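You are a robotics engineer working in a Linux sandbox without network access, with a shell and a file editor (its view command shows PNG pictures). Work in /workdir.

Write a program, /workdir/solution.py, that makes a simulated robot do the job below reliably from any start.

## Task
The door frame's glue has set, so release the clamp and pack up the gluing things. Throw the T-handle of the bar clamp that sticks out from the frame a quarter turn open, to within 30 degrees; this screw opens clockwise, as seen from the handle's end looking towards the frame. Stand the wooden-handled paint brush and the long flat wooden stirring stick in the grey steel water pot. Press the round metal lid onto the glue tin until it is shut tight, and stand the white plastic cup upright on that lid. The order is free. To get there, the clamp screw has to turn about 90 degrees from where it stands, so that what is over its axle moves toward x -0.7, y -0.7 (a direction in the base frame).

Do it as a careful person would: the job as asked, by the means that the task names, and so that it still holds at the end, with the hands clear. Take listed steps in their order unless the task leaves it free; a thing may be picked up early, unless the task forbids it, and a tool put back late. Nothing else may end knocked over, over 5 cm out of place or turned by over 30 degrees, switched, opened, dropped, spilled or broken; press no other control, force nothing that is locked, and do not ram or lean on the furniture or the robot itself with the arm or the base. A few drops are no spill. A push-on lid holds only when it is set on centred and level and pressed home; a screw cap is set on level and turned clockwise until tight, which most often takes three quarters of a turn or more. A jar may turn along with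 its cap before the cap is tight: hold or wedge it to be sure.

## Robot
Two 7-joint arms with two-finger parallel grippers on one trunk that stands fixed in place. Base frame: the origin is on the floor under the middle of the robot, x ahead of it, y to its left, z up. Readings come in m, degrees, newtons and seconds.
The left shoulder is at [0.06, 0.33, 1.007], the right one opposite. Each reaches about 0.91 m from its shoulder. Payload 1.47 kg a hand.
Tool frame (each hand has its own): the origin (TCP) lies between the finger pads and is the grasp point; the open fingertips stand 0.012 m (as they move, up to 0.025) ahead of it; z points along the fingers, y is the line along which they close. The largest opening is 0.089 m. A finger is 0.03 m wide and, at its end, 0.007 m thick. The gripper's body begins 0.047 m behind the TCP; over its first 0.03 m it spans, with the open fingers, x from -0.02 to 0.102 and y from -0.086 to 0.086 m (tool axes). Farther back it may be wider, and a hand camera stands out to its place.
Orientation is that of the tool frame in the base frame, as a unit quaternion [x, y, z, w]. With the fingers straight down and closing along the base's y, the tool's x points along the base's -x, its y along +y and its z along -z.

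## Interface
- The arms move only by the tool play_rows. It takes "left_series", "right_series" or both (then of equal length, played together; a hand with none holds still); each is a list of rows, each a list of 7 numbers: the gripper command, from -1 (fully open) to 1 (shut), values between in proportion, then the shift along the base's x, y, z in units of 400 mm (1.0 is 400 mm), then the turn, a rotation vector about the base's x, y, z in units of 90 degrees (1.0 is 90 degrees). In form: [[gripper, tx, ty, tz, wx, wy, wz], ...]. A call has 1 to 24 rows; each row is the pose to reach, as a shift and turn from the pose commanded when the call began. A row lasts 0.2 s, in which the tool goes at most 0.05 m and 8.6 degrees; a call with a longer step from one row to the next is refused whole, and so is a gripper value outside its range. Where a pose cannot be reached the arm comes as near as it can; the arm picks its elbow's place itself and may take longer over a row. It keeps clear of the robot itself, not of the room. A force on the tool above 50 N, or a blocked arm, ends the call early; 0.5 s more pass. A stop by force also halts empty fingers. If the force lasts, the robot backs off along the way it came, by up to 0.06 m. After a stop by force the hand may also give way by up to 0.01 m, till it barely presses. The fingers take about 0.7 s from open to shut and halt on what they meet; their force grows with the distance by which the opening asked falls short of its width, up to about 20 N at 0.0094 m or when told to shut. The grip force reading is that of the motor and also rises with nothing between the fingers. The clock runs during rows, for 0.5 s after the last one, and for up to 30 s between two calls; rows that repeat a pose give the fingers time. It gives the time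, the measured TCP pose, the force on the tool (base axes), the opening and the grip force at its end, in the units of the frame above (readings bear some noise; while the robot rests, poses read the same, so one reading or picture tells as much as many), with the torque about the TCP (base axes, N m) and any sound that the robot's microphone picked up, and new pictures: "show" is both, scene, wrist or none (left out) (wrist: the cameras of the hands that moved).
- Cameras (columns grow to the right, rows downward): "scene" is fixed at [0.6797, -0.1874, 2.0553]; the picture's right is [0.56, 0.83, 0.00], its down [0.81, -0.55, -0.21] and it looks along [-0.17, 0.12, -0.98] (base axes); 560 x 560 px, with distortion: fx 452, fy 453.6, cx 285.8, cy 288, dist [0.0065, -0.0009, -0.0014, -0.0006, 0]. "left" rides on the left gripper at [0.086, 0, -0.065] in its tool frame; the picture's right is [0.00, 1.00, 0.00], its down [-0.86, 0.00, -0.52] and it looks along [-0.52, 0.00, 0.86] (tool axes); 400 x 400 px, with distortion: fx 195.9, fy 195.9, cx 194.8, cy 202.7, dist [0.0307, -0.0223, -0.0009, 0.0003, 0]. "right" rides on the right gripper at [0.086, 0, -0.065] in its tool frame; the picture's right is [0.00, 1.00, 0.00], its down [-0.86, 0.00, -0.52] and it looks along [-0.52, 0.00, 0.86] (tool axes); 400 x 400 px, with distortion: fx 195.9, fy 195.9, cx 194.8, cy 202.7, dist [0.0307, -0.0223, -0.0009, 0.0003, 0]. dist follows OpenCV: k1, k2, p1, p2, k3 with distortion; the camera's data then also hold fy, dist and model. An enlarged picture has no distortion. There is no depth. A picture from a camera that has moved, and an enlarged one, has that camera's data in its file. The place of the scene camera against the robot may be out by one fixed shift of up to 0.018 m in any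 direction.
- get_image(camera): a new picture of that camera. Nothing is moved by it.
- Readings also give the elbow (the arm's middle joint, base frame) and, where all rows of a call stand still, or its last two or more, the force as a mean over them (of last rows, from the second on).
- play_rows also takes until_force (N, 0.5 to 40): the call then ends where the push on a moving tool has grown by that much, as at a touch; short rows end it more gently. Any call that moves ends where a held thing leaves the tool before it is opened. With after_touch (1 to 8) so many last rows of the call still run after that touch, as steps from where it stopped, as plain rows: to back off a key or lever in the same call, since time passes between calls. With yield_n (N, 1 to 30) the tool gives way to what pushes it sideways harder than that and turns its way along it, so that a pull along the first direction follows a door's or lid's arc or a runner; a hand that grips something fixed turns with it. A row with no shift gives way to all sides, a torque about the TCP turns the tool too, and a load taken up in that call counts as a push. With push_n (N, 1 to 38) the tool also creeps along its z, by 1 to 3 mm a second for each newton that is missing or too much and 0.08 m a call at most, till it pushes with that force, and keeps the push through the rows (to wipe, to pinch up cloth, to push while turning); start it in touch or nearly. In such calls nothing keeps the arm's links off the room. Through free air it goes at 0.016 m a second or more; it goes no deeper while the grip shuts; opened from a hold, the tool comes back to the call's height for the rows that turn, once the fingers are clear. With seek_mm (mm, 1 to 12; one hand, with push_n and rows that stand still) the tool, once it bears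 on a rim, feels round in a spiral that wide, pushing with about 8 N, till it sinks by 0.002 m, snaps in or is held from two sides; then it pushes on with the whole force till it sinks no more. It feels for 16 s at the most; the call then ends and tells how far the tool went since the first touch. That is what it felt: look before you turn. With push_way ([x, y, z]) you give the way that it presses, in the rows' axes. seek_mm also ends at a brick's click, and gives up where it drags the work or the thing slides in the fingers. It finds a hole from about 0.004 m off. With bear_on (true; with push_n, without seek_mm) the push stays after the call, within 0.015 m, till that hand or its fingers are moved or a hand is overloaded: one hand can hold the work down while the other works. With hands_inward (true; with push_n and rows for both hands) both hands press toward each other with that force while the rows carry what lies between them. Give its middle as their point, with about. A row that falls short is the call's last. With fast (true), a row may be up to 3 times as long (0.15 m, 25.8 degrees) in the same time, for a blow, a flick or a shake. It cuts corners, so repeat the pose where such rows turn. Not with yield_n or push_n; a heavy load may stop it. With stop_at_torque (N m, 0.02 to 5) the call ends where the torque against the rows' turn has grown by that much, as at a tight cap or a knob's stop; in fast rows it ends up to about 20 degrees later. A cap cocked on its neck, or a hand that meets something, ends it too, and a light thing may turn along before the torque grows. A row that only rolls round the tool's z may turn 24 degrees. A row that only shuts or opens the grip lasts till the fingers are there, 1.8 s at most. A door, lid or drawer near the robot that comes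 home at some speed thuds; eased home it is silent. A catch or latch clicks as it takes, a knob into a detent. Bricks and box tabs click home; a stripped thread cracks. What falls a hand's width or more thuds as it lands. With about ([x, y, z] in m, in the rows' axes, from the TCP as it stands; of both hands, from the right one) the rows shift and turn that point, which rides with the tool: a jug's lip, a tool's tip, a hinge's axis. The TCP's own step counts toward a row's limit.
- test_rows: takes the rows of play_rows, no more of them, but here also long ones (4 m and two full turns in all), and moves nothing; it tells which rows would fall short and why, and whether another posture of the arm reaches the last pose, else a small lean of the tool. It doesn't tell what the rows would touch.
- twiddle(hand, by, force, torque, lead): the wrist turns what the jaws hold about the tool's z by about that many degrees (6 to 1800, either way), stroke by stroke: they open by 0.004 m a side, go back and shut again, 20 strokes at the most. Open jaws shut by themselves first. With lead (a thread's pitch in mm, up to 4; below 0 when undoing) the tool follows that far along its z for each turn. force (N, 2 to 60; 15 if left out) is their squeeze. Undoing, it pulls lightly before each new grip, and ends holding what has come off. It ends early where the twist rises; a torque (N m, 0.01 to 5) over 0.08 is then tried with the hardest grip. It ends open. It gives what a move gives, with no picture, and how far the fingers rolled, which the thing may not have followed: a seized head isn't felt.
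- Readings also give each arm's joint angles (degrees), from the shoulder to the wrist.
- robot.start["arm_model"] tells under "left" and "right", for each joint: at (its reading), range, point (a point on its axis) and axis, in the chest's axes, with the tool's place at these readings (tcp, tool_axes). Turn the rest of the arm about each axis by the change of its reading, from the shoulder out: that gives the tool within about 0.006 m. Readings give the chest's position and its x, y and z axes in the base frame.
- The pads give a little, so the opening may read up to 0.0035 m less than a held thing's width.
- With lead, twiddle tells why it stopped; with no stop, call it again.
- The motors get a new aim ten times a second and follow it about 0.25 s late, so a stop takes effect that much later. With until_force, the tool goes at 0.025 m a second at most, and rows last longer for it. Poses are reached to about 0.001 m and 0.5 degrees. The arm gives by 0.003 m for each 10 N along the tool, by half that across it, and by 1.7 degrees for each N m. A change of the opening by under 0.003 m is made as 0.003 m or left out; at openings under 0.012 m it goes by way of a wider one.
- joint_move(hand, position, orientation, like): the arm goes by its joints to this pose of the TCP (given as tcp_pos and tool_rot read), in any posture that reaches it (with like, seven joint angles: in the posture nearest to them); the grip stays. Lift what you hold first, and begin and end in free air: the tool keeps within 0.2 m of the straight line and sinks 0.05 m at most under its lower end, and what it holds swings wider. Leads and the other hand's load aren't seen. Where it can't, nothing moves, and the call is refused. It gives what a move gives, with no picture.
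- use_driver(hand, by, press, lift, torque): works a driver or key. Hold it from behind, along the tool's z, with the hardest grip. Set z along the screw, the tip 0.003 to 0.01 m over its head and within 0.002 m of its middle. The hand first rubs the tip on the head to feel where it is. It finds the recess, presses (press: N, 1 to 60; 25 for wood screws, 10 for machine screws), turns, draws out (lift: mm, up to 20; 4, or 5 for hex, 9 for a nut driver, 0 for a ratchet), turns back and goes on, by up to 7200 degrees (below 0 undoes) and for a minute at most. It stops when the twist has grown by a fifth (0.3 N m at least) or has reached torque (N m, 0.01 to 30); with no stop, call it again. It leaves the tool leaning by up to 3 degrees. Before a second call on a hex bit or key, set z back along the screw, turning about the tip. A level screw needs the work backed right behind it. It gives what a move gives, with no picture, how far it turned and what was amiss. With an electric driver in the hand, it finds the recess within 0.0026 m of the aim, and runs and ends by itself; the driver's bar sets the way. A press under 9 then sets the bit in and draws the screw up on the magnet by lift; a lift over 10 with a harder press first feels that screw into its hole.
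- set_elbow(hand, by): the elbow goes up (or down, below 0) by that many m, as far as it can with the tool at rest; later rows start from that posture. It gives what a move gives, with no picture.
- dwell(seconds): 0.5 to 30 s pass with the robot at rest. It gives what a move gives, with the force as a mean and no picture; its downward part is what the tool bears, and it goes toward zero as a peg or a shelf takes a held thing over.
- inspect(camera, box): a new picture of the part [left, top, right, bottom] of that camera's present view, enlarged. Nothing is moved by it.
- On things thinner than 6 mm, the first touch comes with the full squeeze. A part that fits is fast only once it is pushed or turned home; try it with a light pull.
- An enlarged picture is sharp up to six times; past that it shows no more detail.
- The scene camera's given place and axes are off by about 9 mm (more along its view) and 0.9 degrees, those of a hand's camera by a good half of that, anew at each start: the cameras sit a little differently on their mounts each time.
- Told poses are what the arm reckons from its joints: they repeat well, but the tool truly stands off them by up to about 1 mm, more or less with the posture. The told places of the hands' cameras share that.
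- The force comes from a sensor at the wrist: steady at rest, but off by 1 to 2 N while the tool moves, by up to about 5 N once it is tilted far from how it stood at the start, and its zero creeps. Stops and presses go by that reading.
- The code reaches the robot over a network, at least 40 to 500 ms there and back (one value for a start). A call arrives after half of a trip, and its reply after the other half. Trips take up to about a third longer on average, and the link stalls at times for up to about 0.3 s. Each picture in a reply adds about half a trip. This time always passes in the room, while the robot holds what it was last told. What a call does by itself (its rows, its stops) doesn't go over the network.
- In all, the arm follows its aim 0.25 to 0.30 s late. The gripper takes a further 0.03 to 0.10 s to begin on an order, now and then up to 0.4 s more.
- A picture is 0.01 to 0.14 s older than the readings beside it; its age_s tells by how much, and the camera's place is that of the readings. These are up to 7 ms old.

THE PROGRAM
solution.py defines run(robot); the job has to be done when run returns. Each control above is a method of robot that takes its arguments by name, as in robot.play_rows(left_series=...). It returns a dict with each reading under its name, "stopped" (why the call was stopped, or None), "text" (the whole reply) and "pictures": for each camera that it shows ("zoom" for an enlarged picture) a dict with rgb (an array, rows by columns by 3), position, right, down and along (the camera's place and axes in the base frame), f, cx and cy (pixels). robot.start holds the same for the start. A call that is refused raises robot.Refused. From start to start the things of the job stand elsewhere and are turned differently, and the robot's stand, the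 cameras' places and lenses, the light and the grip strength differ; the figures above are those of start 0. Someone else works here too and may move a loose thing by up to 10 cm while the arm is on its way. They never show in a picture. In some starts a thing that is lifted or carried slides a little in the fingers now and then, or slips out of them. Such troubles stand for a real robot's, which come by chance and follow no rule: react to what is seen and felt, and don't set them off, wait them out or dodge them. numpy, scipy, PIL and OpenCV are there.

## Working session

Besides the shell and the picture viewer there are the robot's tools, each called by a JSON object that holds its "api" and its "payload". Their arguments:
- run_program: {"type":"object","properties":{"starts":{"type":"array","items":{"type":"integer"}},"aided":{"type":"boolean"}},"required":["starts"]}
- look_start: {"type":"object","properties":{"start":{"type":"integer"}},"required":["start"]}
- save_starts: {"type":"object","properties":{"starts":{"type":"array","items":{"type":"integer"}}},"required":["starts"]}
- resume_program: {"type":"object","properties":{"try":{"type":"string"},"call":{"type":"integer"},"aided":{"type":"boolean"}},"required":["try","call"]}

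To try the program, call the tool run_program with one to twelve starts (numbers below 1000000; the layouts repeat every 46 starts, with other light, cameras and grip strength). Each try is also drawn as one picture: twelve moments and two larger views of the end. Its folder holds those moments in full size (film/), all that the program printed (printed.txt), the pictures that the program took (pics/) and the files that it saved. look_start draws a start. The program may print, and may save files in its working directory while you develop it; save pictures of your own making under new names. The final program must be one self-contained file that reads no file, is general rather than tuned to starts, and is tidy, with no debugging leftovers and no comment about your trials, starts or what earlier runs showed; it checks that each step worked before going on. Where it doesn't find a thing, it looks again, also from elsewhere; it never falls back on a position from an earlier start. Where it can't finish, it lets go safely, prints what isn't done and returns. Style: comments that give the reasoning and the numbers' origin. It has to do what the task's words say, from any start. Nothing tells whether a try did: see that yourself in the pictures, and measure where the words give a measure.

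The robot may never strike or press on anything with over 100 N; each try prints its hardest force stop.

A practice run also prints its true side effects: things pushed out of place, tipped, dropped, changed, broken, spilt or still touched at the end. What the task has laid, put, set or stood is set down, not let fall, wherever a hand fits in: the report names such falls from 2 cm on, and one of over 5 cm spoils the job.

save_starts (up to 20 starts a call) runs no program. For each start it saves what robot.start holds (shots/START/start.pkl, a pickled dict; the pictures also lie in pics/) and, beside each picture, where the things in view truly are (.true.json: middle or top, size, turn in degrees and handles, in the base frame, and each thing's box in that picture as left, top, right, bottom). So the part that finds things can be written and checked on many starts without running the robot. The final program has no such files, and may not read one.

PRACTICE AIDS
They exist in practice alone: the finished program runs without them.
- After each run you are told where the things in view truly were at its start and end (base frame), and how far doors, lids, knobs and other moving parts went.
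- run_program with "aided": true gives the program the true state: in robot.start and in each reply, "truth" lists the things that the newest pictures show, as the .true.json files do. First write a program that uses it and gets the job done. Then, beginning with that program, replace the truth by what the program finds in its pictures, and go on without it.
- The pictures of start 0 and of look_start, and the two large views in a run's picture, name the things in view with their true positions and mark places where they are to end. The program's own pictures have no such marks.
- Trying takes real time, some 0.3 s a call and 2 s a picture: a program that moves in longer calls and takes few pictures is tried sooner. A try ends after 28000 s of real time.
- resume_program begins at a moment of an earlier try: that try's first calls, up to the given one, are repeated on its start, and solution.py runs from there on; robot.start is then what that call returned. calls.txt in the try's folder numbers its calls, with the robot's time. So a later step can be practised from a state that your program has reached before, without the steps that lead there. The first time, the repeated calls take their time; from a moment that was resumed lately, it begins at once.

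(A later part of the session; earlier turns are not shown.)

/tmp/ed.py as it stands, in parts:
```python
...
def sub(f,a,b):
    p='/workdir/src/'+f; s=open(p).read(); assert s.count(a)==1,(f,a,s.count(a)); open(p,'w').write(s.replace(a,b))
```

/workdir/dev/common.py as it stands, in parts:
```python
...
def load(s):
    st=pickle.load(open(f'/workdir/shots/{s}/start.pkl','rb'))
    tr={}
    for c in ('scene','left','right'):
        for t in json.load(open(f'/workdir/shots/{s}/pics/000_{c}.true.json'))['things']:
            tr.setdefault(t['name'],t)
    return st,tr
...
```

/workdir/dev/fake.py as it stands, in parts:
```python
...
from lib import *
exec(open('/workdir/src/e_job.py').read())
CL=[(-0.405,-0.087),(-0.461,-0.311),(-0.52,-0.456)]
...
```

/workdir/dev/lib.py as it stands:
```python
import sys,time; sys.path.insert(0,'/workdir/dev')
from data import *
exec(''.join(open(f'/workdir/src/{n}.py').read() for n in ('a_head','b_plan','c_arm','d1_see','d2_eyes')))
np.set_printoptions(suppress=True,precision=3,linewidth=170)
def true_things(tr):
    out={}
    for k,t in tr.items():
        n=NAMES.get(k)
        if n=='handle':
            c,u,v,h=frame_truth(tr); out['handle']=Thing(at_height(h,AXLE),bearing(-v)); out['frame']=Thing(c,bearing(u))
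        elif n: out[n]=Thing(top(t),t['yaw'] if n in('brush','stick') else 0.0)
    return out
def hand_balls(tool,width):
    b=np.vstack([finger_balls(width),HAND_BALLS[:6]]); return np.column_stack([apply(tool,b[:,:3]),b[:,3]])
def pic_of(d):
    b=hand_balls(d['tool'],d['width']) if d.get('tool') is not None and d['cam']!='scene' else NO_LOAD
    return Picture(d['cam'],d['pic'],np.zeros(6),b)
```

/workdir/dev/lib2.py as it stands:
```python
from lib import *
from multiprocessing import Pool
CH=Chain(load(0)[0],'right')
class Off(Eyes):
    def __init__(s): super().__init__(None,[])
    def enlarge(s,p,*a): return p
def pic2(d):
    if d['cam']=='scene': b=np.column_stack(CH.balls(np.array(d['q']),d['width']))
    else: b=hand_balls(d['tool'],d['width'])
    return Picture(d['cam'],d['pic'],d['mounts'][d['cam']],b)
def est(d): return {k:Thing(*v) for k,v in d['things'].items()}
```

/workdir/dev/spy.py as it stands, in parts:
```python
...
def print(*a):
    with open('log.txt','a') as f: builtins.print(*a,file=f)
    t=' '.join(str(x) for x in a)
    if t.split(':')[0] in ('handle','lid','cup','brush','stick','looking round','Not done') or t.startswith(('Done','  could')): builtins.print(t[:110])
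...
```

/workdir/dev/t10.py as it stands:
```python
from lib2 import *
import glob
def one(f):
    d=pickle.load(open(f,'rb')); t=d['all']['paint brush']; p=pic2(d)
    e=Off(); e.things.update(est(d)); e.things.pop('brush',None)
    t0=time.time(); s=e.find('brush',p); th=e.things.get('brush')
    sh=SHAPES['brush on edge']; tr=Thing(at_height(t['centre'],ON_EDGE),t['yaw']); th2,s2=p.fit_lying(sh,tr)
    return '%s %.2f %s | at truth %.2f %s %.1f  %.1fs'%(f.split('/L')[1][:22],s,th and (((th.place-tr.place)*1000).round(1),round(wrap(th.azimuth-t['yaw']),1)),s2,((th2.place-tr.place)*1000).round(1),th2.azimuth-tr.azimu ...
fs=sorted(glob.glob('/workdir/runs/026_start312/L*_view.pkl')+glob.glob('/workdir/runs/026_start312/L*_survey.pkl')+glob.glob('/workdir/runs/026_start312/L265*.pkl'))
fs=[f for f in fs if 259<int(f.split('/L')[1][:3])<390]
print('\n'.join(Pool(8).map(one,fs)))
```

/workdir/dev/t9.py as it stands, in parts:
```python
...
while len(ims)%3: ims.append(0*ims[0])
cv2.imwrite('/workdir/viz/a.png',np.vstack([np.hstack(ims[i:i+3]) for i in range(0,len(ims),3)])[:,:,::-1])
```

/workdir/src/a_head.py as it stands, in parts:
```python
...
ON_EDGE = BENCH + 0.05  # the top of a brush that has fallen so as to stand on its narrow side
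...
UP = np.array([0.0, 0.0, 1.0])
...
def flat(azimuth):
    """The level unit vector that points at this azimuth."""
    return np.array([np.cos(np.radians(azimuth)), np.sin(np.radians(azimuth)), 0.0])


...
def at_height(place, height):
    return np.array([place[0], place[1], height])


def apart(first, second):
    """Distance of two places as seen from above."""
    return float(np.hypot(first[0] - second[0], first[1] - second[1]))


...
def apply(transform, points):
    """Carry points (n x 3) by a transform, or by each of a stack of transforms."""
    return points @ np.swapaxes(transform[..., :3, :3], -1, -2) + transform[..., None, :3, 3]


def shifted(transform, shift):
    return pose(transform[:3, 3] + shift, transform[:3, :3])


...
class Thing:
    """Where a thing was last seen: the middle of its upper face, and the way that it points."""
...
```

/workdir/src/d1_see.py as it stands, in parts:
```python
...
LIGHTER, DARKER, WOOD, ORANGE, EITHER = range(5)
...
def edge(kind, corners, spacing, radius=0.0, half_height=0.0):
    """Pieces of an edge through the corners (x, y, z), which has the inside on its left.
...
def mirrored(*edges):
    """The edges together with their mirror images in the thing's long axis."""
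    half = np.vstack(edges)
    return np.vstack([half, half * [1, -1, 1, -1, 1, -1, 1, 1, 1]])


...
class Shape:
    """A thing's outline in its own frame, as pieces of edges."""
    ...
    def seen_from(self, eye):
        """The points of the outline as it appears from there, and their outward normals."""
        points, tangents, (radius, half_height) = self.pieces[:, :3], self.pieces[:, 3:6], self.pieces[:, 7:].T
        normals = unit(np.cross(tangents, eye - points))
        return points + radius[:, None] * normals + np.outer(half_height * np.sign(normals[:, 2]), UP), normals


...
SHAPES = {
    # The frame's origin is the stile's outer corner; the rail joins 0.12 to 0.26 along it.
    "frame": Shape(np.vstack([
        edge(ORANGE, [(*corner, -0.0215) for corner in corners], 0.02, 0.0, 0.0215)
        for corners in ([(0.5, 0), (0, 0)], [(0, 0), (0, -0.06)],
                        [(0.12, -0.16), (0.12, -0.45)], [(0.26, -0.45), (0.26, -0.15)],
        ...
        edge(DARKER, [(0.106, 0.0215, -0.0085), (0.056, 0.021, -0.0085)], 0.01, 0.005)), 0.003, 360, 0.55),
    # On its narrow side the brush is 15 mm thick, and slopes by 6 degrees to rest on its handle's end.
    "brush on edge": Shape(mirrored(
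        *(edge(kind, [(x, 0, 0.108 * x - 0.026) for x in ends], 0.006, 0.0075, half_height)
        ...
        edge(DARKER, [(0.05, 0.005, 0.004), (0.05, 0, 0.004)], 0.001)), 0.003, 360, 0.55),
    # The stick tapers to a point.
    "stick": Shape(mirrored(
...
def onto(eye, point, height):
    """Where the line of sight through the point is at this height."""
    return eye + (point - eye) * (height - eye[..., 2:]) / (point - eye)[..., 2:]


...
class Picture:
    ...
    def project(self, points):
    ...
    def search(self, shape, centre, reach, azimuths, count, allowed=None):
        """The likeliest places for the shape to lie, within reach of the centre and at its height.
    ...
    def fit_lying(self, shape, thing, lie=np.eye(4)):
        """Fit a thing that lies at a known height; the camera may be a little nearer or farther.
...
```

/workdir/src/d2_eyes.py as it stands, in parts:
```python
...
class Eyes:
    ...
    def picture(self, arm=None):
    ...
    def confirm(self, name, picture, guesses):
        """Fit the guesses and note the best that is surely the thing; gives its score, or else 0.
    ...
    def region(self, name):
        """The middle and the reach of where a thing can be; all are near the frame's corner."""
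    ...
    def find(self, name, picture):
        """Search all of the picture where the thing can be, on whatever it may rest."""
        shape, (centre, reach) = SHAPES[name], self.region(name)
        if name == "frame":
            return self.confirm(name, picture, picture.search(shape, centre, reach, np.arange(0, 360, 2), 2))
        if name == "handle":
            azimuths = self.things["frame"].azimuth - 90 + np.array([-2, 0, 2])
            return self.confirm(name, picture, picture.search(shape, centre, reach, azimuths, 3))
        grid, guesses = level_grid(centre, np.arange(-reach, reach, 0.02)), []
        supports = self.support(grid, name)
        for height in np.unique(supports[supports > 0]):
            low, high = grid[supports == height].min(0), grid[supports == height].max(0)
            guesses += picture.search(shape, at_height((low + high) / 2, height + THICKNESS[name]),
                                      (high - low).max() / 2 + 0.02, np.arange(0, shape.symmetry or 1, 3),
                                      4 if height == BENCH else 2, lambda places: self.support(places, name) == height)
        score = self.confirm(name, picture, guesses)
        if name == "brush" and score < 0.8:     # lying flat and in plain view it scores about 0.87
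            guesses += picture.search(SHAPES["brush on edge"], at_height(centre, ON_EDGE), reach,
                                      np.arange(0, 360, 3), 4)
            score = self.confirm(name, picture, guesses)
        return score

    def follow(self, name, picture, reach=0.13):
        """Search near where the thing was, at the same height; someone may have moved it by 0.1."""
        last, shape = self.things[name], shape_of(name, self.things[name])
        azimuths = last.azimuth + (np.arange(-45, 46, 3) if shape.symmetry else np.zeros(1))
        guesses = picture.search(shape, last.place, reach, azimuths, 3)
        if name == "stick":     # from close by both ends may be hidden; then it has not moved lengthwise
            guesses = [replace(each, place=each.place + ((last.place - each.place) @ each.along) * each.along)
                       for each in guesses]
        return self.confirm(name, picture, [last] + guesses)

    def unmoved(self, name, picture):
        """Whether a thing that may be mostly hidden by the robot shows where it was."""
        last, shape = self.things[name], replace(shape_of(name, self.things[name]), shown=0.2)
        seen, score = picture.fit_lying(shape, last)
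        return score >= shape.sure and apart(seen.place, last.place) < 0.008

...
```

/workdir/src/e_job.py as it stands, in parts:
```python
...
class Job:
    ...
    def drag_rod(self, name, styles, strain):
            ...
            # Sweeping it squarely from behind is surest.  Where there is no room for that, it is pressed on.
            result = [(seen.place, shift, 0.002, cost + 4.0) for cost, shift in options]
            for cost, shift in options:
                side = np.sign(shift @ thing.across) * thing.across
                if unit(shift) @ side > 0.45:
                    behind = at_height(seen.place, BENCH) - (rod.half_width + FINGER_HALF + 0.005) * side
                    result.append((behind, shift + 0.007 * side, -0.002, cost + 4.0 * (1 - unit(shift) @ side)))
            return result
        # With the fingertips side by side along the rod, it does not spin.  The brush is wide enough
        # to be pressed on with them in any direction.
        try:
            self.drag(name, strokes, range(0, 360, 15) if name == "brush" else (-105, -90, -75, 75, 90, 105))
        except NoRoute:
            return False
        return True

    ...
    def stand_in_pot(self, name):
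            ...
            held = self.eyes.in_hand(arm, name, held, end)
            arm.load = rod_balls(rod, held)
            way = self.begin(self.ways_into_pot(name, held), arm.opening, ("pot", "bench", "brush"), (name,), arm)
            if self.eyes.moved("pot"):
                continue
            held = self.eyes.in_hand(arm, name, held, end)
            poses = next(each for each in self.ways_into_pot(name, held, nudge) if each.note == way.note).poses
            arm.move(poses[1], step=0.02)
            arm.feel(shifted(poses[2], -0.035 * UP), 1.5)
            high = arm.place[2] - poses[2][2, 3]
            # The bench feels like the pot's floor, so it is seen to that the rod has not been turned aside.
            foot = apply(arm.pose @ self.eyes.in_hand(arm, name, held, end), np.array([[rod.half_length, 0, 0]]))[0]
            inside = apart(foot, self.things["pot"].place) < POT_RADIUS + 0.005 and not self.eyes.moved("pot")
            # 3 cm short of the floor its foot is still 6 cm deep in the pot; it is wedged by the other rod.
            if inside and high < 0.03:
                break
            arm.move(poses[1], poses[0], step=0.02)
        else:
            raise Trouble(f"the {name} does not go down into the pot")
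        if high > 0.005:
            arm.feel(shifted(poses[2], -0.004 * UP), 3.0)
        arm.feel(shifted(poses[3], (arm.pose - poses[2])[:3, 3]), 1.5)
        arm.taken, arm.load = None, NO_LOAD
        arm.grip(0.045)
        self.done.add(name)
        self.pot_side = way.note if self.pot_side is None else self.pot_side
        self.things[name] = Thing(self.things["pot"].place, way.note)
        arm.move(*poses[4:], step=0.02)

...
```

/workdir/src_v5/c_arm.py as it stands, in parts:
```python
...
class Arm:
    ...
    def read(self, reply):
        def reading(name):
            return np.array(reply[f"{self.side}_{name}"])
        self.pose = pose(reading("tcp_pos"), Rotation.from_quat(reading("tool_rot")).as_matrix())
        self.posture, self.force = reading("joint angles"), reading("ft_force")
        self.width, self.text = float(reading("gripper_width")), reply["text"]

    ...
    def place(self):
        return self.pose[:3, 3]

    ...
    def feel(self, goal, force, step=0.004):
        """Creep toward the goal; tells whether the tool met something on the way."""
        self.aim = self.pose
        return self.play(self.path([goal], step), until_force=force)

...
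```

```bash
cd /workdir; cut -c1-220 runs/027_start312/log.txt | head -70; ls runs/027_start312 | head -40 | tr '\n' ' '
```

```text
    #4 scene cup err 0.5 -0.4 0.0 az 0.0 s 0.80
    #6 scene pot err -0.3 -0.4 0.0 az 0.0 s 0.87
    #9 scene brush not seen
    #12 scene brush err -3.0 1.0 -10.0 az 0.4 s 0.64 WRONG
    #13 scene stick err -0.1 0.6 0.0 az -0.1 s 0.94
survey ['cup', 'handle', 'lid'] []
stroke brush
    begin side  right (0, -75, 0) 1.39 off 0
    #18 right brush err -2.9 0.2 -10.0 az 0.4 s 0.56 WRONG
    #20 right brush not seen
    #24 scene brush not seen
brush: the brush is not where it was
    #30 scene cup err 0.5 -0.4 0.0 az 0.0 s 0.80
    #32 scene pot err -0.2 -0.4 0.0 az 0.0 s 0.87
    #35 scene brush not seen
    #38 scene brush err -3.0 0.7 -10.0 az 0.4 s 0.59 WRONG
    #39 scene stick err -0.1 0.6 0.0 az -0.1 s 0.95
survey ['cup', 'handle', 'lid'] []
stroke brush
    begin side  right (0, 75, 15) 1.78 off 1
    #43 right brush err -3.7 1.1 -10.0 az 0.5 s 0.60 WRONG
    #45 right brush not seen
    #48 scene brush err -1.6 0.7 -10.0 az 1.1 s 0.69 WRONG
  #52(51) MOVED paint brush [ 0.583 -0.308  0.824] -> [ 0.556 -0.279  0.808] rel [ 0.027 -0.034  0.012] -> [ 0.019 -0.037  0.061] tilt 179 yaw 43.0 w 0.0201
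    #54 right brush err -0.8 0.2 0.0 az -0.4 s 0.92
    begin side  right (1, -0.06, 30) 0.69 off 1
    #58 right brush err -0.2 -0.0 0.0 az -0.4 s 0.92
    #60 right brush err -0.3 0.2 0.0 az -0.3 s 0.89
    held brush same prior [ 0.5559 -0.279   0.9184] new [ 0.5559 -0.279   0.9184] true [0.557, -0.28, 0.917] w 0.0287
  #72(71) MOVED paint brush [ 0.556 -0.291  1.157] -> [ 0.529 -0.323  1.17 ] rel [0.045 0.001 0.051] -> [ 0.04  -0.001  0.052] tilt 107 yaw 60.0 w 0.0281
    begin side  right 120 0.29 off 3
    held brush changed prior [ 0.4825 -0.4539  1.0607] new [ 0.4822 -0.4567  1.0619] true [0.484, -0.457, 1.064] w 0.0281
    held brush changed prior [ 0.5128 -0.5049  0.9121] new [ 0.5145 -0.5089  0.9114] true [0.514, -0.506, 0.914] w 0.0281
  #90(89) MOVED paint brush [ 0.52  -0.516  0.915] -> [ 0.526 -0.523  0.908] rel [ 0.041 -0.001  0.052] -> [0.041 0.001 0.063] tilt 111 yaw 125.0 w 0.0449
    #97 scene cup err 0.5 -0.4 0.0 az 0.0 s 0.80
    #98 scene pot err -0.0 -0.6 0.0 az 0.0 s 0.82
    stands brush True
    #99 scene stick err -0.0 0.6 0.0 az -0.2 s 0.95
survey ['brush', 'cup', 'handle', 'lid'] []
    begin side  right (-1, -0.07, 15) 1.89 off 1
    #105 right stick not seen
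    #107 scene stick err -0.1 0.7 0.0 az -0.1 s 0.93
    #109 right stick not seen
    held stick same prior [ 0.7179 -0.3687  0.9139] new [ 0.7179 -0.3687  0.9139] true [0.718, -0.369, 0.914] w 0.0192
    begin side  right 120 0.8 off 5
    held stick same prior [ 0.4794 -0.4479  1.1006] new [ 0.4794 -0.4479  1.1006] true [0.48, -0.449, 1.1] w 0.0192
    held stick changed prior [ 0.5053 -0.4919  0.9922] new [ 0.5055 -0.494   0.9888] true [0.505, -0.492, 0.991] w 0.0192
    held stick same prior [ 0.4793 -0.4486  1.1017] new [ 0.4793 -0.4486  1.1017] true [0.48, -0.449, 1.1] w 0.0192
    begin side  right 120 0.13 off 7
    held stick same prior [ 0.4793 -0.4487  1.1004] new [ 0.4793 -0.4487  1.1004] true [0.48, -0.449, 1.1] w 0.0192
    held stick same prior [ 0.5105 -0.5003  0.9955] new [ 0.5105 -0.5003  0.9955] true [0.509, -0.498, 0.994] w 0.0192
    #152 scene pot err -0.7 -1.0 0.0 az 0.0 s 0.72
    held stick same prior [ 0.4838 -0.4554  1.1016] new [ 0.4838 -0.4554  1.1016] true [0.483, -0.453, 1.1] w 0.0192
    begin side  right 120 0.14 off 8
    held stick same prior [ 0.4794 -0.4476  1.1006] new [ 0.4794 -0.4476  1.1006] true [0.478, -0.445, 1.1] w 0.0192
  #161(160) MOVED stirring stick [ 0.478 -0.445  1.1  ] -> [ 0.503 -0.488  1.077] rel [0.065 0.    0.04 ] -> [0.067 0.001 0.041] tilt 88 yaw -50.0 w 0.0192
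    held stick same prior [ 0.5028 -0.4884  1.0489] new [ 0.5028 -0.4884  1.0489] true [0.501, -0.486, 1.046] w 0.0192
    #168 scene pot not seen
    held stick same prior [ 0.4761 -0.4398  1.1006] new [ 0.4761 -0.4398  1.1006] true [0.475, -0.438, 1.098] w 0.0192
    begin side  right 120 0.15 off 9
    held stick same prior [ 0.4791 -0.448   1.1011] new [ 0.4791 -0.448   1.1011] true [0.478, -0.446, 1.098] w 0.0192
    held stick changed prior [ 0.5147 -0.5093  1.0159] new [ 0.5126 -0.5084  1.0104] true [0.513, -0.506, 1.013] w 0.0192
    held stick changed prior [ 0.4881 -0.464   1.1014] new [ 0.4865 -0.4628  1.0964] true [0.486, -0.461, 1.098] w 0.0192
    begin side  right 120 0.12 off 11
    held stick same prior [ 0.4795 -0.4473  1.1014] new [ 0.4795 -0.4473  1.1014] true [0.48, -0.445, 1.103] w 0.0192
    held stick same prior [ 0.5047 -0.4892  0.954 ] new [ 0.5047 -0.4892  0.954 ] true [0.504, -0.487, 0.955] w 0.0192
  #197(196) MOVED stirring stick [ 0.512 -0.502  0.956] -> [ 0.554 -0.499  0.943] rel [ 0.068 -0.     0.04 ] -> [0.074 0.038 0.061] tilt 73 yaw -10.0 w 0.0449
    #204 scene cup err 0.5 -0.5 0.0 az 0.0 s 0.80
    #207 scene pot not seen
    stands brush True
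L003_scene_picture_survey.pkl L004_sceneZ_enlarge_confirm.pkl L005_sceneZ_enlarge_confirm.pkl L006_sceneZ_enlarge_confirm.pkl L007_sceneZ_enlarge_confirm.pkl L008_sceneZ_enlarge_confirm.pkl L009_sceneZ_enlarge_confirm.pkl L010_sceneZ_enlarge_confirm.pkl L011_sceneZ_enlarge_confirm.pkl L012_sceneZ_enlarge_confirm.pkl L013_sceneZ_enlarge_confirm.pkl L018_right_picture_look.pkl L020_right_picture_look.pkl L021_scene_picture_look.pkl L022_sceneZ_enlarge_confirm.pkl L023_sceneZ_enlarge_confirm.pkl L024_sceneZ_enlarge_confirm.pkl L029_scene_picture_survey.pkl L030_sceneZ_enlarge_confirm.pkl L031_sceneZ_enlarge_confirm.pkl L032_sceneZ_enlarge_confirm.pkl L033_sceneZ_enlarge_confirm.pkl L034_sceneZ_enlarge_confirm.pkl L035_sceneZ_enlarge_confirm.pkl L036_sceneZ_enlarge_confirm.pkl L037_sceneZ_enlarge_confirm.pkl L038_sceneZ_enlarge_confirm.pkl L039_sceneZ_enlarge_confirm.pkl L043_right_picture_look.pkl L045_right_picture_look.pkl L046_scene_picture_look.pkl L047_sceneZ_enlarge_confirm.pkl L048_sceneZ_enlarge_confirm.pkl L054_right_picture_look.pkl L058_right_picture_look.pkl L060_right_picture_look.pkl L068_right_picture_in_hand.pkl L080_scene_picture_moved.pkl L081_sceneZ_enlarge_moved.pkl L082_right_picture_in_hand.pkl 
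```

```bash
cd /workdir; cat > dev/t11.py <<'E'
import glob,re,collections
C=collections.Counter()
for f in sorted(glob.glob('/workdir/runs/02[2-7]*/log.txt')):
    L=open(f).read().split('\n'); n={'brush':0,'stick':0}; last=None; hs=[]
    for i,l in enumerate(L):
        m=re.match(r'\s+begin side  right (-?\d+) ',l)
        if m and L[i-1].strip().startswith('held') or m and 'held' in ''.join(L[i-4:i]):
            nm=re.findall(r'held (\w+)',' '.join(L[i-5:i]))
            if nm: n[nm[-1]]+=1
    C[n['brush'],n['stick']]+=1
    if max(n.values())>2: print(f.split('/')[-2],n)
print(C)
E
python3 dev/t11.py; cd dev; cat > t12.py <<'E'
from lib2 import *
import glob
fs=[glob.glob('/workdir/runs/027_start312/L%03d*.pkl'%k)[0] for k in (12,18,20,24,43,45)]
ims=[]
for f in fs:
    d=pickle.load(open(f,'rb')); t=d['all']['paint brush']; p=pic2(d); sh=SHAPES['brush on edge']
    th,s=p.fit_lying(sh,Thing(at_height(t['centre'],ON_EDGE),t['yaw']))
    c=np.array(t['centre']); a=flat(t['yaw']); b=flat(t['yaw']+90); k=0.00035
    g=c+np.arange(-400,400)[None,:,None]*k*a+np.arange(130,-130,-1)[:,None,None]*k*b
    im=cv2.remap(d['pic']['rgb'],p.project(g).astype(np.float32),None,cv2.INTER_CUBIC)
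    pts=apply(th.pose,sh.seen_from(apply(np.linalg.inv(th.pose),p.eye[None])[0])[0]); pts=onto(p.eye,pts,c[2])-c
    for q in pts: cv2.circle(im,(int(400+q@a/k),int(130-q@b/k)),1,(0,255,0),-1)
    e=(p.eye-c); cv2.putText(im,'%s %.2f %.2f %.2f s %.2f'%(f.split('/L')[1][:10],e@a,e@b,e[2],s),(3,12),0,0.45,(255,255,0))
    ims.append(im)
cv2.imwrite('/workdir/viz/a.png',np.vstack([np.hstack(ims[i:i+2]) for i in range(0,len(ims),2)])[:,:,::-1])
E
python3 t12.py
```

```text
027_start312 {'brush': 1, 'stick': 5}
Counter({(1, 1): 31, (0, 0): 24, (0, 1): 3, (1, 5): 1})
```

View /workdir/viz/a.png

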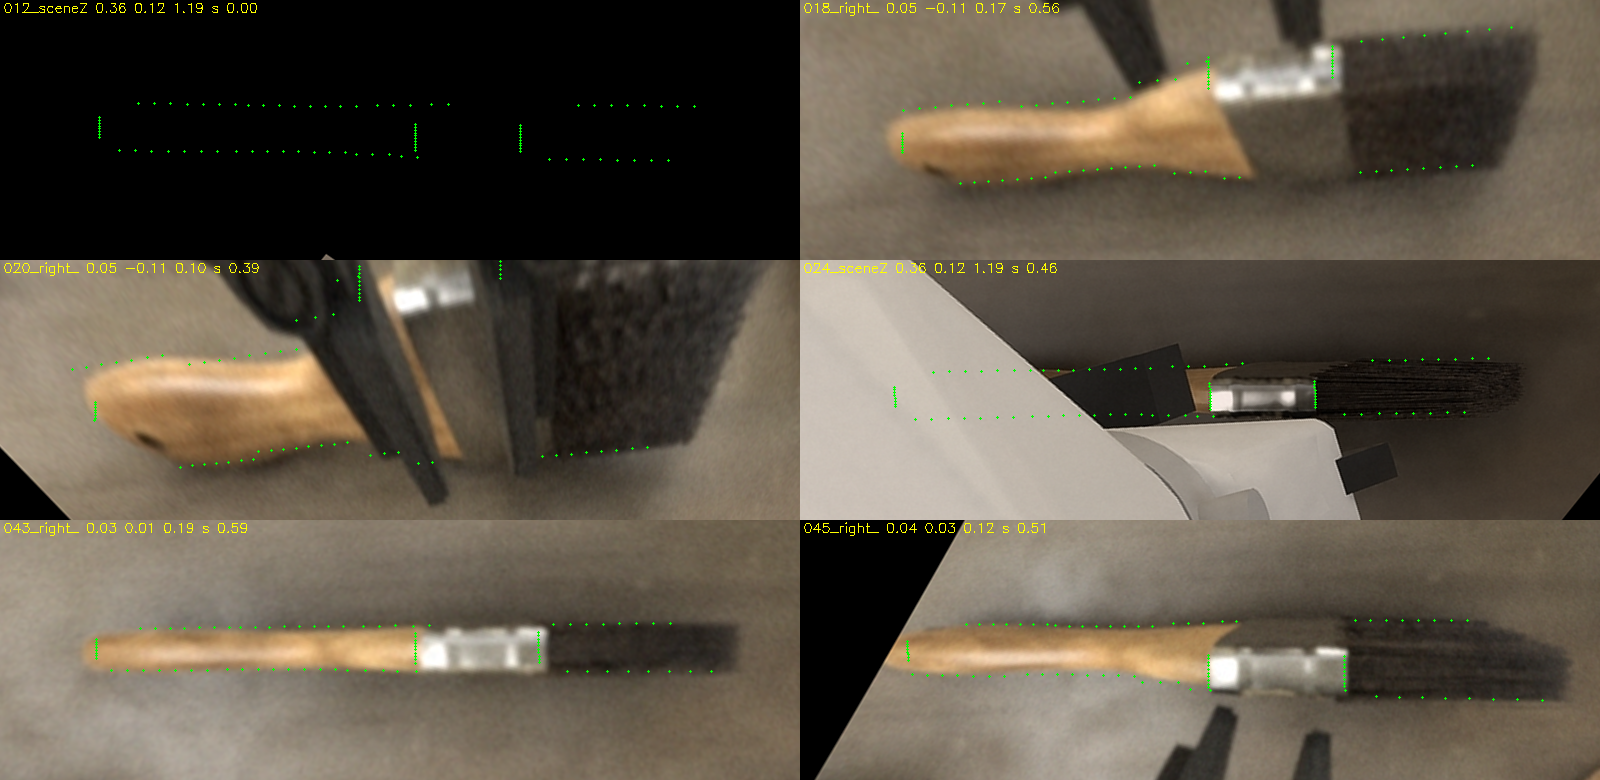

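```bash
cd /workdir; for f in runs/02[2-6]*/log.txt; do grep "held stick" $f | tail -1 | sed 's/.*true \[[^,]*,[^,]*, \([0-9.]*\)\].*/\1/'; done | sort -n | tr '\n' ' '; cd dev; cat > t13.py <<'E'
from lib2 import *
import glob
from scipy.optimize import minimize
fs=[glob.glob('/workdir/runs/027_start312/L%03d*.pkl'%k)[0] for k in (18,20,24,43,45,48)]+[glob.glob('/workdir/runs/026_start312/L%03d*.pkl'%k)[0] for k in (260,265,269,274,284,293,378)]
D=[pickle.load(open(f,'rb')) for f in fs]; P=[pic2(d) for d in D]
def shape(v):
    a,b,c,z,r,h1,h2,h3,z0,rb=v
    return Shape(mirrored(
        *(edge(kind, [(x, 0, 0.108 * x - z0) for x in ends], 0.006, rr, half_height)
          for kind, ends, rr,half_height in (
              (DARKER, (0.104, 0.056), rb,h1), (WOOD, (0.012, 0.0), r,0.015), (WOOD, (0.0, -0.018), r,0.009),
              (WOOD, (-0.018, -0.06), r,h2), (WOOD, (-0.06, -0.096), r,h3))),
        edge(WOOD, [(a, 0.003, -0.037), (a, 0, -0.037)], 0.0015, 0.006),
        edge(ORANGE, [(b, 0, z), (b, 0.005, z)], 0.002),
        edge(DARKER, [(c, 0.005, z+0.004), (c, 0, z+0.004)], 0.002)), 0.003, 360, 0.55)
def sc(v):
    sh=shape(v); return np.array([p.fit_lying(sh,Thing(at_height(d['all']['paint brush']['centre'],ON_EDGE),41.5))[1] for p,d in zip(P,D)])
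v=np.array([-0.105,0.013,0.052,0.0,0.0075,0.019,0.005,0.008,0.026,0.0075]); best=sc(v).mean(); print(sc(v))
for st in (0.001,0.0005):
  for _ in range(2):
    for i in range(len(v)):
        for s in (st,-st):
            while True:
                w=v.copy(); w[i]+=s; m=sc(w).mean()
                if m>best+0.002: v,best=w,m
                else: break
np.set_printoptions(precision=4); print(v,sc(v).round(2))
E
time python3 t13.py
```

```text
0.955 0.955 0.955 0.955 0.955 0.955 0.955 0.955 0.955 0.955 0.955 0.955 0.955 0.955 0.955 0.955 0.955 0.955 0.955 0.955 0.955 0.955 0.955 0.955 0.955 0.955 0.955 0.955 0.955 0.955 0.955 0.955 0.955 0.955 0.955 0.955 0.955 0.955 0.955 0.955 0.955 0.955 0.955 0.955 0.955 0.955 0.955 0.955 0.955 0.955 0.955 0.955 0.955 0.955 0.967 0.968 0.974 0.976 [0.534 0.524 0.354 0.619 0.511 0.785 0.959 0.567 0.94  0.913 0.831 0.925 0.897]
[-0.105   0.015   0.051  -0.0005  0.0065  0.02    0.005   0.009   0.026   0.008 ] [0.8  0.51 0.45 0.88 0.74 0.89 0.97 0.97 0.95 0.96 0.92 0.95 0.93]
real	0m6.226s
user	0m6.349s
sys	0m0.060s
```

```bash
cd /workdir; cat > /tmp/e3.py <<'E'
exec(open('/tmp/ed.py').read())
s=open('/workdir/src/d1_see.py').read()
a=s.index('    # On its narrow side'); b=s.index('    # The stick tapers')
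s=s[:a]+'''    # On its narrow side the brush slopes by 6 degrees, to rest on its handle's end: bristles, handle
    # from the shoulder back, the handle's end, and the ferrule's two ends on top.
    "brush on edge": Shape(mirrored(
        *(edge(kind, [(x, 0, 0.108 * x - 0.026) for x in ends], 0.006, radius, half_height)
          for kind, ends, radius, half_height in (
              (DARKER, (0.104, 0.056), 0.008, 0.02), (WOOD, (0.012, 0.0), 0.0065, 0.015),
              (WOOD, (0.0, -0.018), 0.0065, 0.009), (WOOD, (-0.018, -0.06), 0.0065, 0.005),
              (WOOD, (-0.06, -0.096), 0.0065, 0.009))),
        edge(WOOD, [(-0.105, 0.003, -0.037), (-0.105, 0, -0.037)], 0.0015, 0.006),
        edge(ORANGE, [(0.015, 0, -0.0005), (0.015, 0.005, -0.0005)], 0.002),
        edge(DARKER, [(0.051, 0.005, 0.0035), (0.051, 0, 0.0035)], 0.002)), 0.003, 360, 0.6),
'''+s[b:]
open('/workdir/src/d1_see.py','w').write(s)
sub('e_job.py','''            arm.feel(shifted(poses[2], -0.035 * UP), 1.5)
            high = arm.place[2] - poses[2][2, 3]
''','''            arm.feel(shifted(poses[2], -0.035 * UP), 1.5)
            if 0.005 < arm.place[2] - poses[2][2, 3] < 0.06:        # well under the rim: ease the other rod aside
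                arm.feel(shifted(poses[2], -0.004 * UP), 3.0)
            high = arm.place[2] - poses[2][2, 3]
''')
sub('e_job.py','''        if high > 0.005:
            arm.feel(shifted(poses[2], -0.004 * UP), 3.0)
        arm.feel(shifted(poses[3]''','''        arm.feel(shifted(poses[3]''')
sub('e_job.py','''        # With the fingertips side by side along the rod, it does not spin.  The brush''','''        # With the fingertips side by side along the rod, it does not spin.  The brush''')
E
python3 /tmp/e3.py; cd dev; python3 t10.py; cat > t14.py <<'E'
# false positives of the on-edge shape where the brush lies flat or stands in the pot
from lib2 import *
import glob
def one(f):
    d=pickle.load(open(f,'rb')); t=d['all'].get('paint brush'); p=pic2(d)
    e=Off(); e.things.update(est(d))
    if 'frame' not in e.things or not t: return None
    c,r=e.region('brush'); sh=SHAPES['brush on edge']
    fits=[p.fit_lying(sh,g) for g in p.search(sh,at_height(c,ON_EDGE),r,np.arange(0,360,3),4)]
    th,s=max(fits,key=lambda x:x[1])
    fl=p.fit_lying(SHAPES['brush'],Thing(at_height(t['centre'],.817),t['yaw']))[1]
    return (round(s,2),round(fl,2),f.split('runs/')[1][:40],round(apart(th.place,t['centre']),3),t['centre'][2])
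fs=sorted(glob.glob('/workdir/runs/025*/L*_view.pkl')+glob.glob('/workdir/runs/025*/L*_survey.pkl'))
R=sorted(r for r in Pool(4).map(one,fs) if r)
print(len(R)); [print(r) for r in R[-12:]]
E
time python3 t14.py
```

```text
260_scene_picture_surv 0.97 (array([-3.7, -3.1,  0. ]), np.float64(0.8)) | at truth 0.97 [-3.6 -2.9  0. ] 0.7  6.5s
265_sceneZ_enlarge_con 0.96 (array([-3.1, -2.3,  0. ]), np.float64(0.6)) | at truth 0.97 [-3.1 -2.3  0. ] 0.6  6.3s
269_right_picture_view 0.94 (array([-1.5, -1.6,  0. ]), np.float64(0.6)) | at truth 0.95 [-1.4 -1.5  0. ] 0.6  6.8s
274_right_picture_view 0.97 (array([-1.5, -1.4,  0. ]), np.float64(0.6)) | at truth 0.96 [-1.4 -1.4  0. ] 0.6  6.5s
279_right_picture_view 0.00 None | at truth 0.61 [-0.5 -1.6  0. ] 1.0  5.1s
284_right_picture_view 0.92 (array([-2.2, -2.5,  0. ]), np.float64(1.0)) | at truth 0.92 [-2.2 -2.5  0. ] 1.0  5.3s
288_right_picture_view 0.89 (array([-0.8, -2. ,  0. ]), np.float64(1.0)) | at truth 0.89 [-0.9 -2.   0. ] 1.0  5.7s
293_right_picture_view 0.88 (array([-1.1, -1.9,  0. ]), np.float64(0.0)) | at truth 0.94 [-1.2 -1.9  0. ] 0.2  3.9s
337_scene_picture_surv 0.97 (array([-3.5, -3. ,  0. ]), np.float64(0.8)) | at truth 0.97 [-3.4 -2.9  0. ] 0.8  3.1s
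347_right_picture_view 0.96 (array([-1.4, -1.4,  0. ]), np.float64(0.7)) | at truth 0.96 [-1.4 -1.5  0. ] 0.7  2.9s
354_right_picture_view 0.95 (array([-2.8, -1.1,  0. ]), np.float64(0.6)) | at truth 0.95 [-2.7 -1.1  0. ] 0.6  4.9s
361_right_picture_view 0.00 None | at truth 0.42 [-3.  -1.6  0. ] 0.6  4.5s
366_right_picture_view 0.91 (array([-3.4, -1.9,  0. ]), np.float64(0.9)) | at truth 0.91 [-3.4 -1.9  0. ] 0.9  4.2s
371_right_picture_view 0.91 (array([-0.8, -2.3,  0. ]), np.float64(1.0)) | at truth 0.90 [-0.7 -2.3  0. ] 1.0  3.0s
378_right_picture_view 0.72 (array([ -6.8,  12.5, -33. ]), np.float64(5.4)) | at truth 0.93 [-1.  -0.6  0. ] -0.0  4.3s
386_scene_picture_surv 0.97 (array([-3.5, -2.9,  0. ]), np.float64(0.8)) | at truth 0.98 [-3.6 -2.9  0. ] 0.8  3.9s
123
(np.float64(0.73), np.float64(0.92), '025_start239/L144_scene_picture_survey.p', 0.169, 0.808)
(np.float64(0.73), np.float64(0.93), '025_start239/L172_scene_picture_survey.p', 0.169, 0.808)
(np.float64(0.73), np.float64(0.94), '025_start239/L072_scene_picture_survey.p', 0.169, 0.808)
(np.float64(0.73), np.float64(0.95), '025_start264/L049_scene_picture_survey.p', 0.247, 0.808)
(np.float64(0.73), np.float64(0.95), '025_start264/L171_scene_picture_survey.p', 0.247, 0.808)
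(np.float64(0.73), np.float64(0.97), '025_start238/L252_scene_picture_survey.p', 0.25, 0.808)
(np.float64(0.74), np.float64(0.85), '025_start238/L221_scene_picture_survey.p', 0.26, 0.808)
(np.float64(0.74), np.float64(0.93), '025_start239/L047_scene_picture_survey.p', 0.169, 0.808)
(np.float64(0.74), np.float64(0.95), '025_start264/L144_scene_picture_survey.p', 0.247, 0.808)
(np.float64(0.74), np.float64(0.96), '025_start264/L205_scene_picture_survey.p', 0.157, 0.808)
(np.float64(0.78), np.float64(0.95), '025_start238/L021_right_picture_view.pkl', 0.21, 0.808)
(np.float64(0.82), np.float64(0.94), '025_start264/L028_right_picture_view.pkl', 0.023, 0.808)
real	0m28.864s
user	0m52.588s
sys	0m3.857s
```

```bash
cd /workdir; cat > /tmp/e4.py <<'E'
s=open('/workdir/src/d1_see.py').read()
a=s.index('    # On its narrow side'); b=s.index('    # The stick tapers')
s=s[:a]+'''    # On its narrow side the brush slopes by 6 degrees, to rest on its handle's end: bristles, handle
    # from the shoulder back, then the ferrule's two ends on top.  The handle counts for less, as the
    # stick looks much like it.
    "brush on edge": Shape(mirrored(
        *(edge(kind, [(x, 0, 0.108 * x - 0.026) for x in ends], spacing, radius, half_height)
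          for kind, ends, spacing, radius, half_height in (
              (DARKER, (0.104, 0.056), 0.004, 0.008, 0.02), (WOOD, (0.012, 0.0), 0.012, 0.0065, 0.015),
              (WOOD, (0.0, -0.018), 0.012, 0.0065, 0.009), (WOOD, (-0.018, -0.06), 0.012, 0.0065, 0.005),
              (WOOD, (-0.06, -0.096), 0.012, 0.0065, 0.009))),
        edge(ORANGE, [(0.015, 0, -0.0005), (0.015, 0.005, -0.0005)], 0.0015),
        edge(DARKER, [(0.051, 0.005, 0.0035), (0.051, 0, 0.0035)], 0.0015)), 0.003, 360, 0.7),
'''+s[b:]
open('/workdir/src/d1_see.py','w').write(s)
E
python3 /tmp/e4.py; cd dev; python3 t10.py | cut -c1-200 | sed 's/np.float64//'; sed -i "s#^fs=.*#fs=sorted(glob.glob('/workdir/runs/02[45]*/L*_view.pkl')+glob.glob('/workdir/runs/02[45]*/L*_survey.pkl'))#; s/round(s,2),round(fl,2)/float(round(s,2)),float(round(fl,2))/" t14.py; python3 t14.py; python3 t12.py
```

```text
260_scene_picture_surv 0.99 (array([-4.2, -3.5,  0. ]), (0.9)) | at truth 0.99 [-4.1 -3.5  0. ] 0.8  5.7s
265_sceneZ_enlarge_con 0.94 (array([-3.3, -2.6,  0. ]), (0.6)) | at truth 0.94 [-3.4 -2.6  0. ] 0.6  4.3s
269_right_picture_view 0.96 (array([-2.1, -2.1,  0. ]), (0.5)) | at truth 0.95 [-2. -2.  0.] 0.6  6.4s
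274_right_picture_view 0.00 None | at truth 0.97 [-1.6 -1.5  0. ] 0.6  7.2s
279_right_picture_view 0.00 None | at truth 0.88 [-0.6 -1.6  0. ] 0.9  6.5s
284_right_picture_view 0.95 (array([-2.7, -3.1,  0. ]), (0.9)) | at truth 0.95 [-2.8 -3.3  0. ] 0.9  4.9s
288_right_picture_view 0.86 (array([-1.3, -2.4,  0. ]), (1.1)) | at truth 0.86 [-1.2 -2.3  0. ] 1.0  4.8s
293_right_picture_view 0.00 None | at truth 0.95 [-1.5 -2.   0. ] 0.2  4.6s
337_scene_picture_surv 0.99 (array([-4.2, -3.5,  0. ]), (0.8)) | at truth 0.99 [-4.2 -3.6  0. ] 0.8  5.8s
347_right_picture_view 0.98 (array([-1.5, -1.6,  0. ]), (0.7)) | at truth 0.98 [-1.4 -1.6  0. ] 0.7  3.7s
354_right_picture_view 0.95 (array([-2.8, -1.1,  0. ]), (0.6)) | at truth 0.95 [-2.9 -1.2  0. ] 0.6  4.7s
361_right_picture_view 0.00 None | at truth 0.39 [-2.9 -1.9  0. ] 0.2  5.1s
366_right_picture_view 0.90 (array([-3.9, -2.5,  0. ]), (0.9)) | at truth 0.92 [-4.  -2.5  0. ] 0.9  4.9s
371_right_picture_view 0.85 (array([-0.9, -2.5,  0. ]), (1.0)) | at truth 0.86 [-1.  -2.4  0. ] 0.9  4.1s
378_right_picture_view 0.72 (array([ -6.8,  12.5, -33. ]), (5.4)) | at truth 0.97 [-0.1 -0.4  0. ] 0.2  2.7s
386_scene_picture_surv 0.99 (array([-4. , -3.4,  0. ]), (0.8)) | at truth 0.99 [-4.  -3.5  0. ] 0.8  3.0s
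279
(0.68, 0.98, '024_start191/L045_scene_picture_survey.p', 0.391, 0.808)
(0.68, 0.99, '024_start229/L070_scene_picture_survey.p', 0.328, 0.808)
(0.69, 0.96, '024_start189/L288_scene_picture_survey.p', 0.017, 0.808)
(0.69, 0.97, '024_start189/L296_scene_picture_survey.p', 0.01, 0.808)
(0.69, 0.99, '024_start229/L153_scene_picture_survey.p', 0.327, 0.808)
(0.7, 0.26, '024_start229/L247_scene_picture_survey.p', 0.211, 0.908)
(0.7, 0.85, '024_start192/L077_scene_picture_survey.p', 0.224, 0.808)
(0.7, 0.86, '024_start192/L052_scene_picture_survey.p', 0.226, 0.808)
(0.72, 0.91, '024_start189/L231_scene_picture_survey.p', 0.008, 0.808)
(0.72, 0.91, '024_start189/L236_scene_picture_survey.p', 0.008, 0.808)
(0.73, 0.91, '024_start189/L241_scene_picture_survey.p', 0.008, 0.808)
(0.73, 0.91, '024_start189/L246_scene_picture_survey.p', 0.008, 0.808)
```

```bash
cd /workdir/dev; cat > t15.py <<'E'
from lib2 import *
import glob
def shape(sb,sh,sf,end):
    e=[edge(DARKER, [(0.108, 0, 0.004), (0.108, 0.005, 0.004)][::1], end)] if end else []
    return Shape(mirrored(
        *(edge(kind, [(x, 0, 0.108 * x - 0.026) for x in ends], spacing, radius, half_height)
          for kind, ends, spacing, radius, half_height in (
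              (DARKER, (0.104, 0.056), sb, 0.008, 0.02), (WOOD, (0.012, 0.0), sh, 0.0065, 0.015),
              (WOOD, (0.0, -0.018), sh, 0.0065, 0.009), (WOOD, (-0.018, -0.06), sh, 0.0065, 0.005),
              (WOOD, (-0.06, -0.096), sh, 0.0065, 0.009))),
        edge(ORANGE, [(0.015, 0, -0.0005), (0.015, 0.005, -0.0005)], sf),
        edge(DARKER, [(0.051, 0.005, 0.0035), (0.051, 0, 0.0035)], sf),*e), 0.003, 360, 0.7)
V=[(0.006,0.006,0.002,0),(0.006,0.006,0.001,0),(0.006,0.009,0.001,0),(0.005,0.008,0.0015,0)]
S=[shape(*v) for v in V]
def one(f):
    d=pickle.load(open(f,'rb')); t=d['all'].get('paint brush'); p=pic2(d)
    e=Off(); e.things.update(est(d))
    if 'frame' not in e.things or not t: return None
    c,r=e.region('brush'); out=[]
    for sh in S:
        fits=[p.fit_lying(sh,g) for g in p.search(sh,at_height(c,ON_EDGE),r,np.arange(0,360,3),4)]
        near=[s for th,s in fits if apart(th.place,t['centre'])<0.04]; far=[s for th,s in fits if apart(th.place,t['centre'])>=0.04]
        out.append((max(near+[0]),max(far+[0])))
    return np.array(out)
pos=[glob.glob('/workdir/runs/026_start312/L%03d*.pkl'%k)[0] for k in (260,269,274,284,288,293,354,371,378)]
neg=sorted(glob.glob('/workdir/runs/02[45]*/L*_view.pkl')+glob.glob('/workdir/runs/02[45]*/L*_survey.pkl'))[::2]
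with Pool(2) as P:
    A=np.array(P.map(one,pos)); B=np.array([x for x in P.map(one,neg) if x is not None])
np.set_printoptions(precision=2)
for i,v in enumerate(V): print(v,A[:,i,0],'false',np.sort(B[:,i,1])[-4:],'flat',np.sort(B[:,i,0])[-2:])
E
time python3 t15.py
```

```text
(0.006, 0.006, 0.002, 0) [0.98 0.96 0.98 0.93 0.91 0.45 0.97 0.91 0.67] false [0.79 0.79 0.81 0.85] flat [0.78 0.84]
(0.006, 0.006, 0.001, 0) [0.98 0.97 0.98 0.93 0.91 0.96 0.96 0.91 0.72] false [0.72 0.73 0.74 0.76] flat [0.83 0.84]
(0.006, 0.009, 0.001, 0) [0.98 0.96 0.98 0.93 0.89 0.96 0.95 0.9  0.71] false [0.67 0.68 0.69 0.69] flat [0.8  0.81]
(0.005, 0.008, 0.0015, 0) [0.98 0.96 0.97 0.94 0.89 0.49 0.96 0.88 0.65] false [0.72 0.73 0.73 0.75] flat [0.76 0.8 ]
real	1m56.871s
user	3m35.089s
sys	0m13.757s
```

```bash
cd /workdir; cat > /tmp/e5.py <<'E'
exec(open('/tmp/ed.py').read())
s=open('/workdir/src/d1_see.py').read()
a=s.index('    # On its narrow side'); b=s.index('    # The stick tapers')
s=s[:a]+'''    # On its narrow side the brush slopes by 6 degrees, to rest on its handle's end: bristles, handle
    # from the shoulder back, and the ferrule's two ends on top, which tell it from the stick.
    "brush on edge": Shape(mirrored(
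        edge(DARKER, [(x, 0, 0.108 * x - 0.026) for x in (0.104, 0.056)], 0.006, 0.008, 0.02),
        *(edge(WOOD, [(x, 0, 0.108 * x - 0.026) for x in ends], 0.009, 0.0065, half_height) for ends, half_height in (
            ((0.012, 0.0), 0.015), ((0.0, -0.018), 0.009), ((-0.018, -0.06), 0.005), ((-0.06, -0.096), 0.009))),
        edge(ORANGE, [(0.015, 0, -0.0005), (0.015, 0.005, -0.0005)], 0.001),
        edge(DARKER, [(0.051, 0.005, 0.0035), (0.051, 0, 0.0035)], 0.001)), 0.003, 360, 0.6),
'''+s[b:]
open('/workdir/src/d1_see.py','w').write(s)
s=open('/workdir/src/d2_eyes.py').read()
a=s.index('        score = self.confirm(name, picture, guesses)\n'); b=s.index('    def follow(')
s=s[:a]+'''        if name == "brush":     # on its edge it scores over 0.88, and other thin things up to 0.7
            shape = SHAPES["brush on edge"]
            raised = picture.search(shape, at_height(centre, ON_EDGE), reach, np.arange(0, 360, 3), 4)
            guesses += [each for each in raised if picture.fit_lying(shape, each)[1] > 0.8]
        return self.confirm(name, picture, guesses)

'''+s[b:]
open('/workdir/src/d2_eyes.py','w').write(s)
E
python3 /tmp/e5.py; cd dev; python3 t10.py | cut -c1-200 | sed 's/np.float64//'; python3 t12.py;  cat > t16.py <<'E'
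from lib2 import *
import glob
for k in (18,20,22,23,24,43,45,47,48):
    d=pickle.load(open(glob.glob('/workdir/runs/027_start312/L%03d*.pkl'%k)[0],'rb')); p=pic2(d); e=Off(); e.things.update(est(d))
    print(k,round(e.follow('brush',p),2),e.unmoved('brush',p),e.things['brush'].place)
E
python3 t16.py; cd ..; awk 'length>120' src/*.py
```

```text
260_scene_picture_surv 0.99 (array([-4.3, -3.6,  0. ]), (0.8)) | at truth 0.99 [-4.3 -3.6  0. ] 0.8  5.3s
265_sceneZ_enlarge_con 0.97 (array([-3.4, -2.6,  0. ]), (0.6)) | at truth 0.97 [-3.5 -2.6  0. ] 0.7  5.5s
269_right_picture_view 0.96 (array([-2.2, -2.3,  0. ]), (0.5)) | at truth 0.96 [-2.2 -2.3  0. ] 0.6  7.2s
274_right_picture_view 0.97 (array([-1.7, -1.7,  0. ]), (0.6)) | at truth 0.97 [-1.8 -1.7  0. ] 0.6  7.3s
279_right_picture_view 0.00 None | at truth 0.76 [-0.5 -1.7  0. ] 1.0  7.5s
284_right_picture_view 0.94 (array([-3.1, -3.5,  0. ]), (1.0)) | at truth 0.94 [-3.1 -3.5  0. ] 1.0  4.6s
288_right_picture_view 0.89 (array([-1.4, -2.4,  0. ]), (1.1)) | at truth 0.89 [-1.3 -2.5  0. ] 1.1  4.0s
293_right_picture_view 0.96 (array([-1.8, -2.1,  0. ]), (0.2)) | at truth 0.96 [-1.7 -2.1  0. ] 0.2  4.0s
337_scene_picture_surv 0.99 (array([-4.3, -3.7,  0. ]), (0.9)) | at truth 0.99 [-4.3 -3.7  0. ] 0.8  5.2s
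347_right_picture_view 0.98 (array([-1.7, -1.8,  0. ]), (0.6)) | at truth 0.98 [-1.6 -1.8  0. ] 0.6  4.9s
354_right_picture_view 0.95 (array([-2.9, -1.2,  0. ]), (0.6)) | at truth 0.95 [-2.9 -1.2  0. ] 0.5  4.9s
361_right_picture_view 0.00 None | at truth 0.47 [-2.9 -1.9  0. ] 0.1  5.2s
366_right_picture_view 0.92 (array([-4.3, -2.9,  0. ]), (0.9)) | at truth 0.93 [-4.3 -2.9  0. ] 0.9  1.8s
371_right_picture_view 0.90 (array([-1. , -2.5,  0. ]), (1.0)) | at truth 0.91 [-1.  -2.6  0. ] 1.0  3.2s
378_right_picture_view 0.72 (array([ -6.8,  12.5, -33. ]), (5.4)) | at truth 0.98 [-0.3 -0.2  0. ] 0.0  3.3s
386_scene_picture_surv 0.99 (array([-4.2, -3.6,  0. ]), (0.8)) | at truth 0.99 [-4.3 -3.6  0. ] 0.8  3.4s
18 0.83 True [ 0.581 -0.31   0.85 ]
20 0.0 True [ 0.581 -0.31   0.85 ]
22 0.0 False [ 0.581 -0.31   0.85 ]
23 0.65 True [ 0.58  -0.309  0.85 ]
24 0.66 True [ 0.58  -0.309  0.85 ]
43 0.92 True [ 0.579 -0.31   0.85 ]
45 0.79 True [ 0.579 -0.311  0.85 ]
47 0.96 True [ 0.581 -0.309  0.85 ]
48 0.95 True [ 0.581 -0.309  0.85 ]
```

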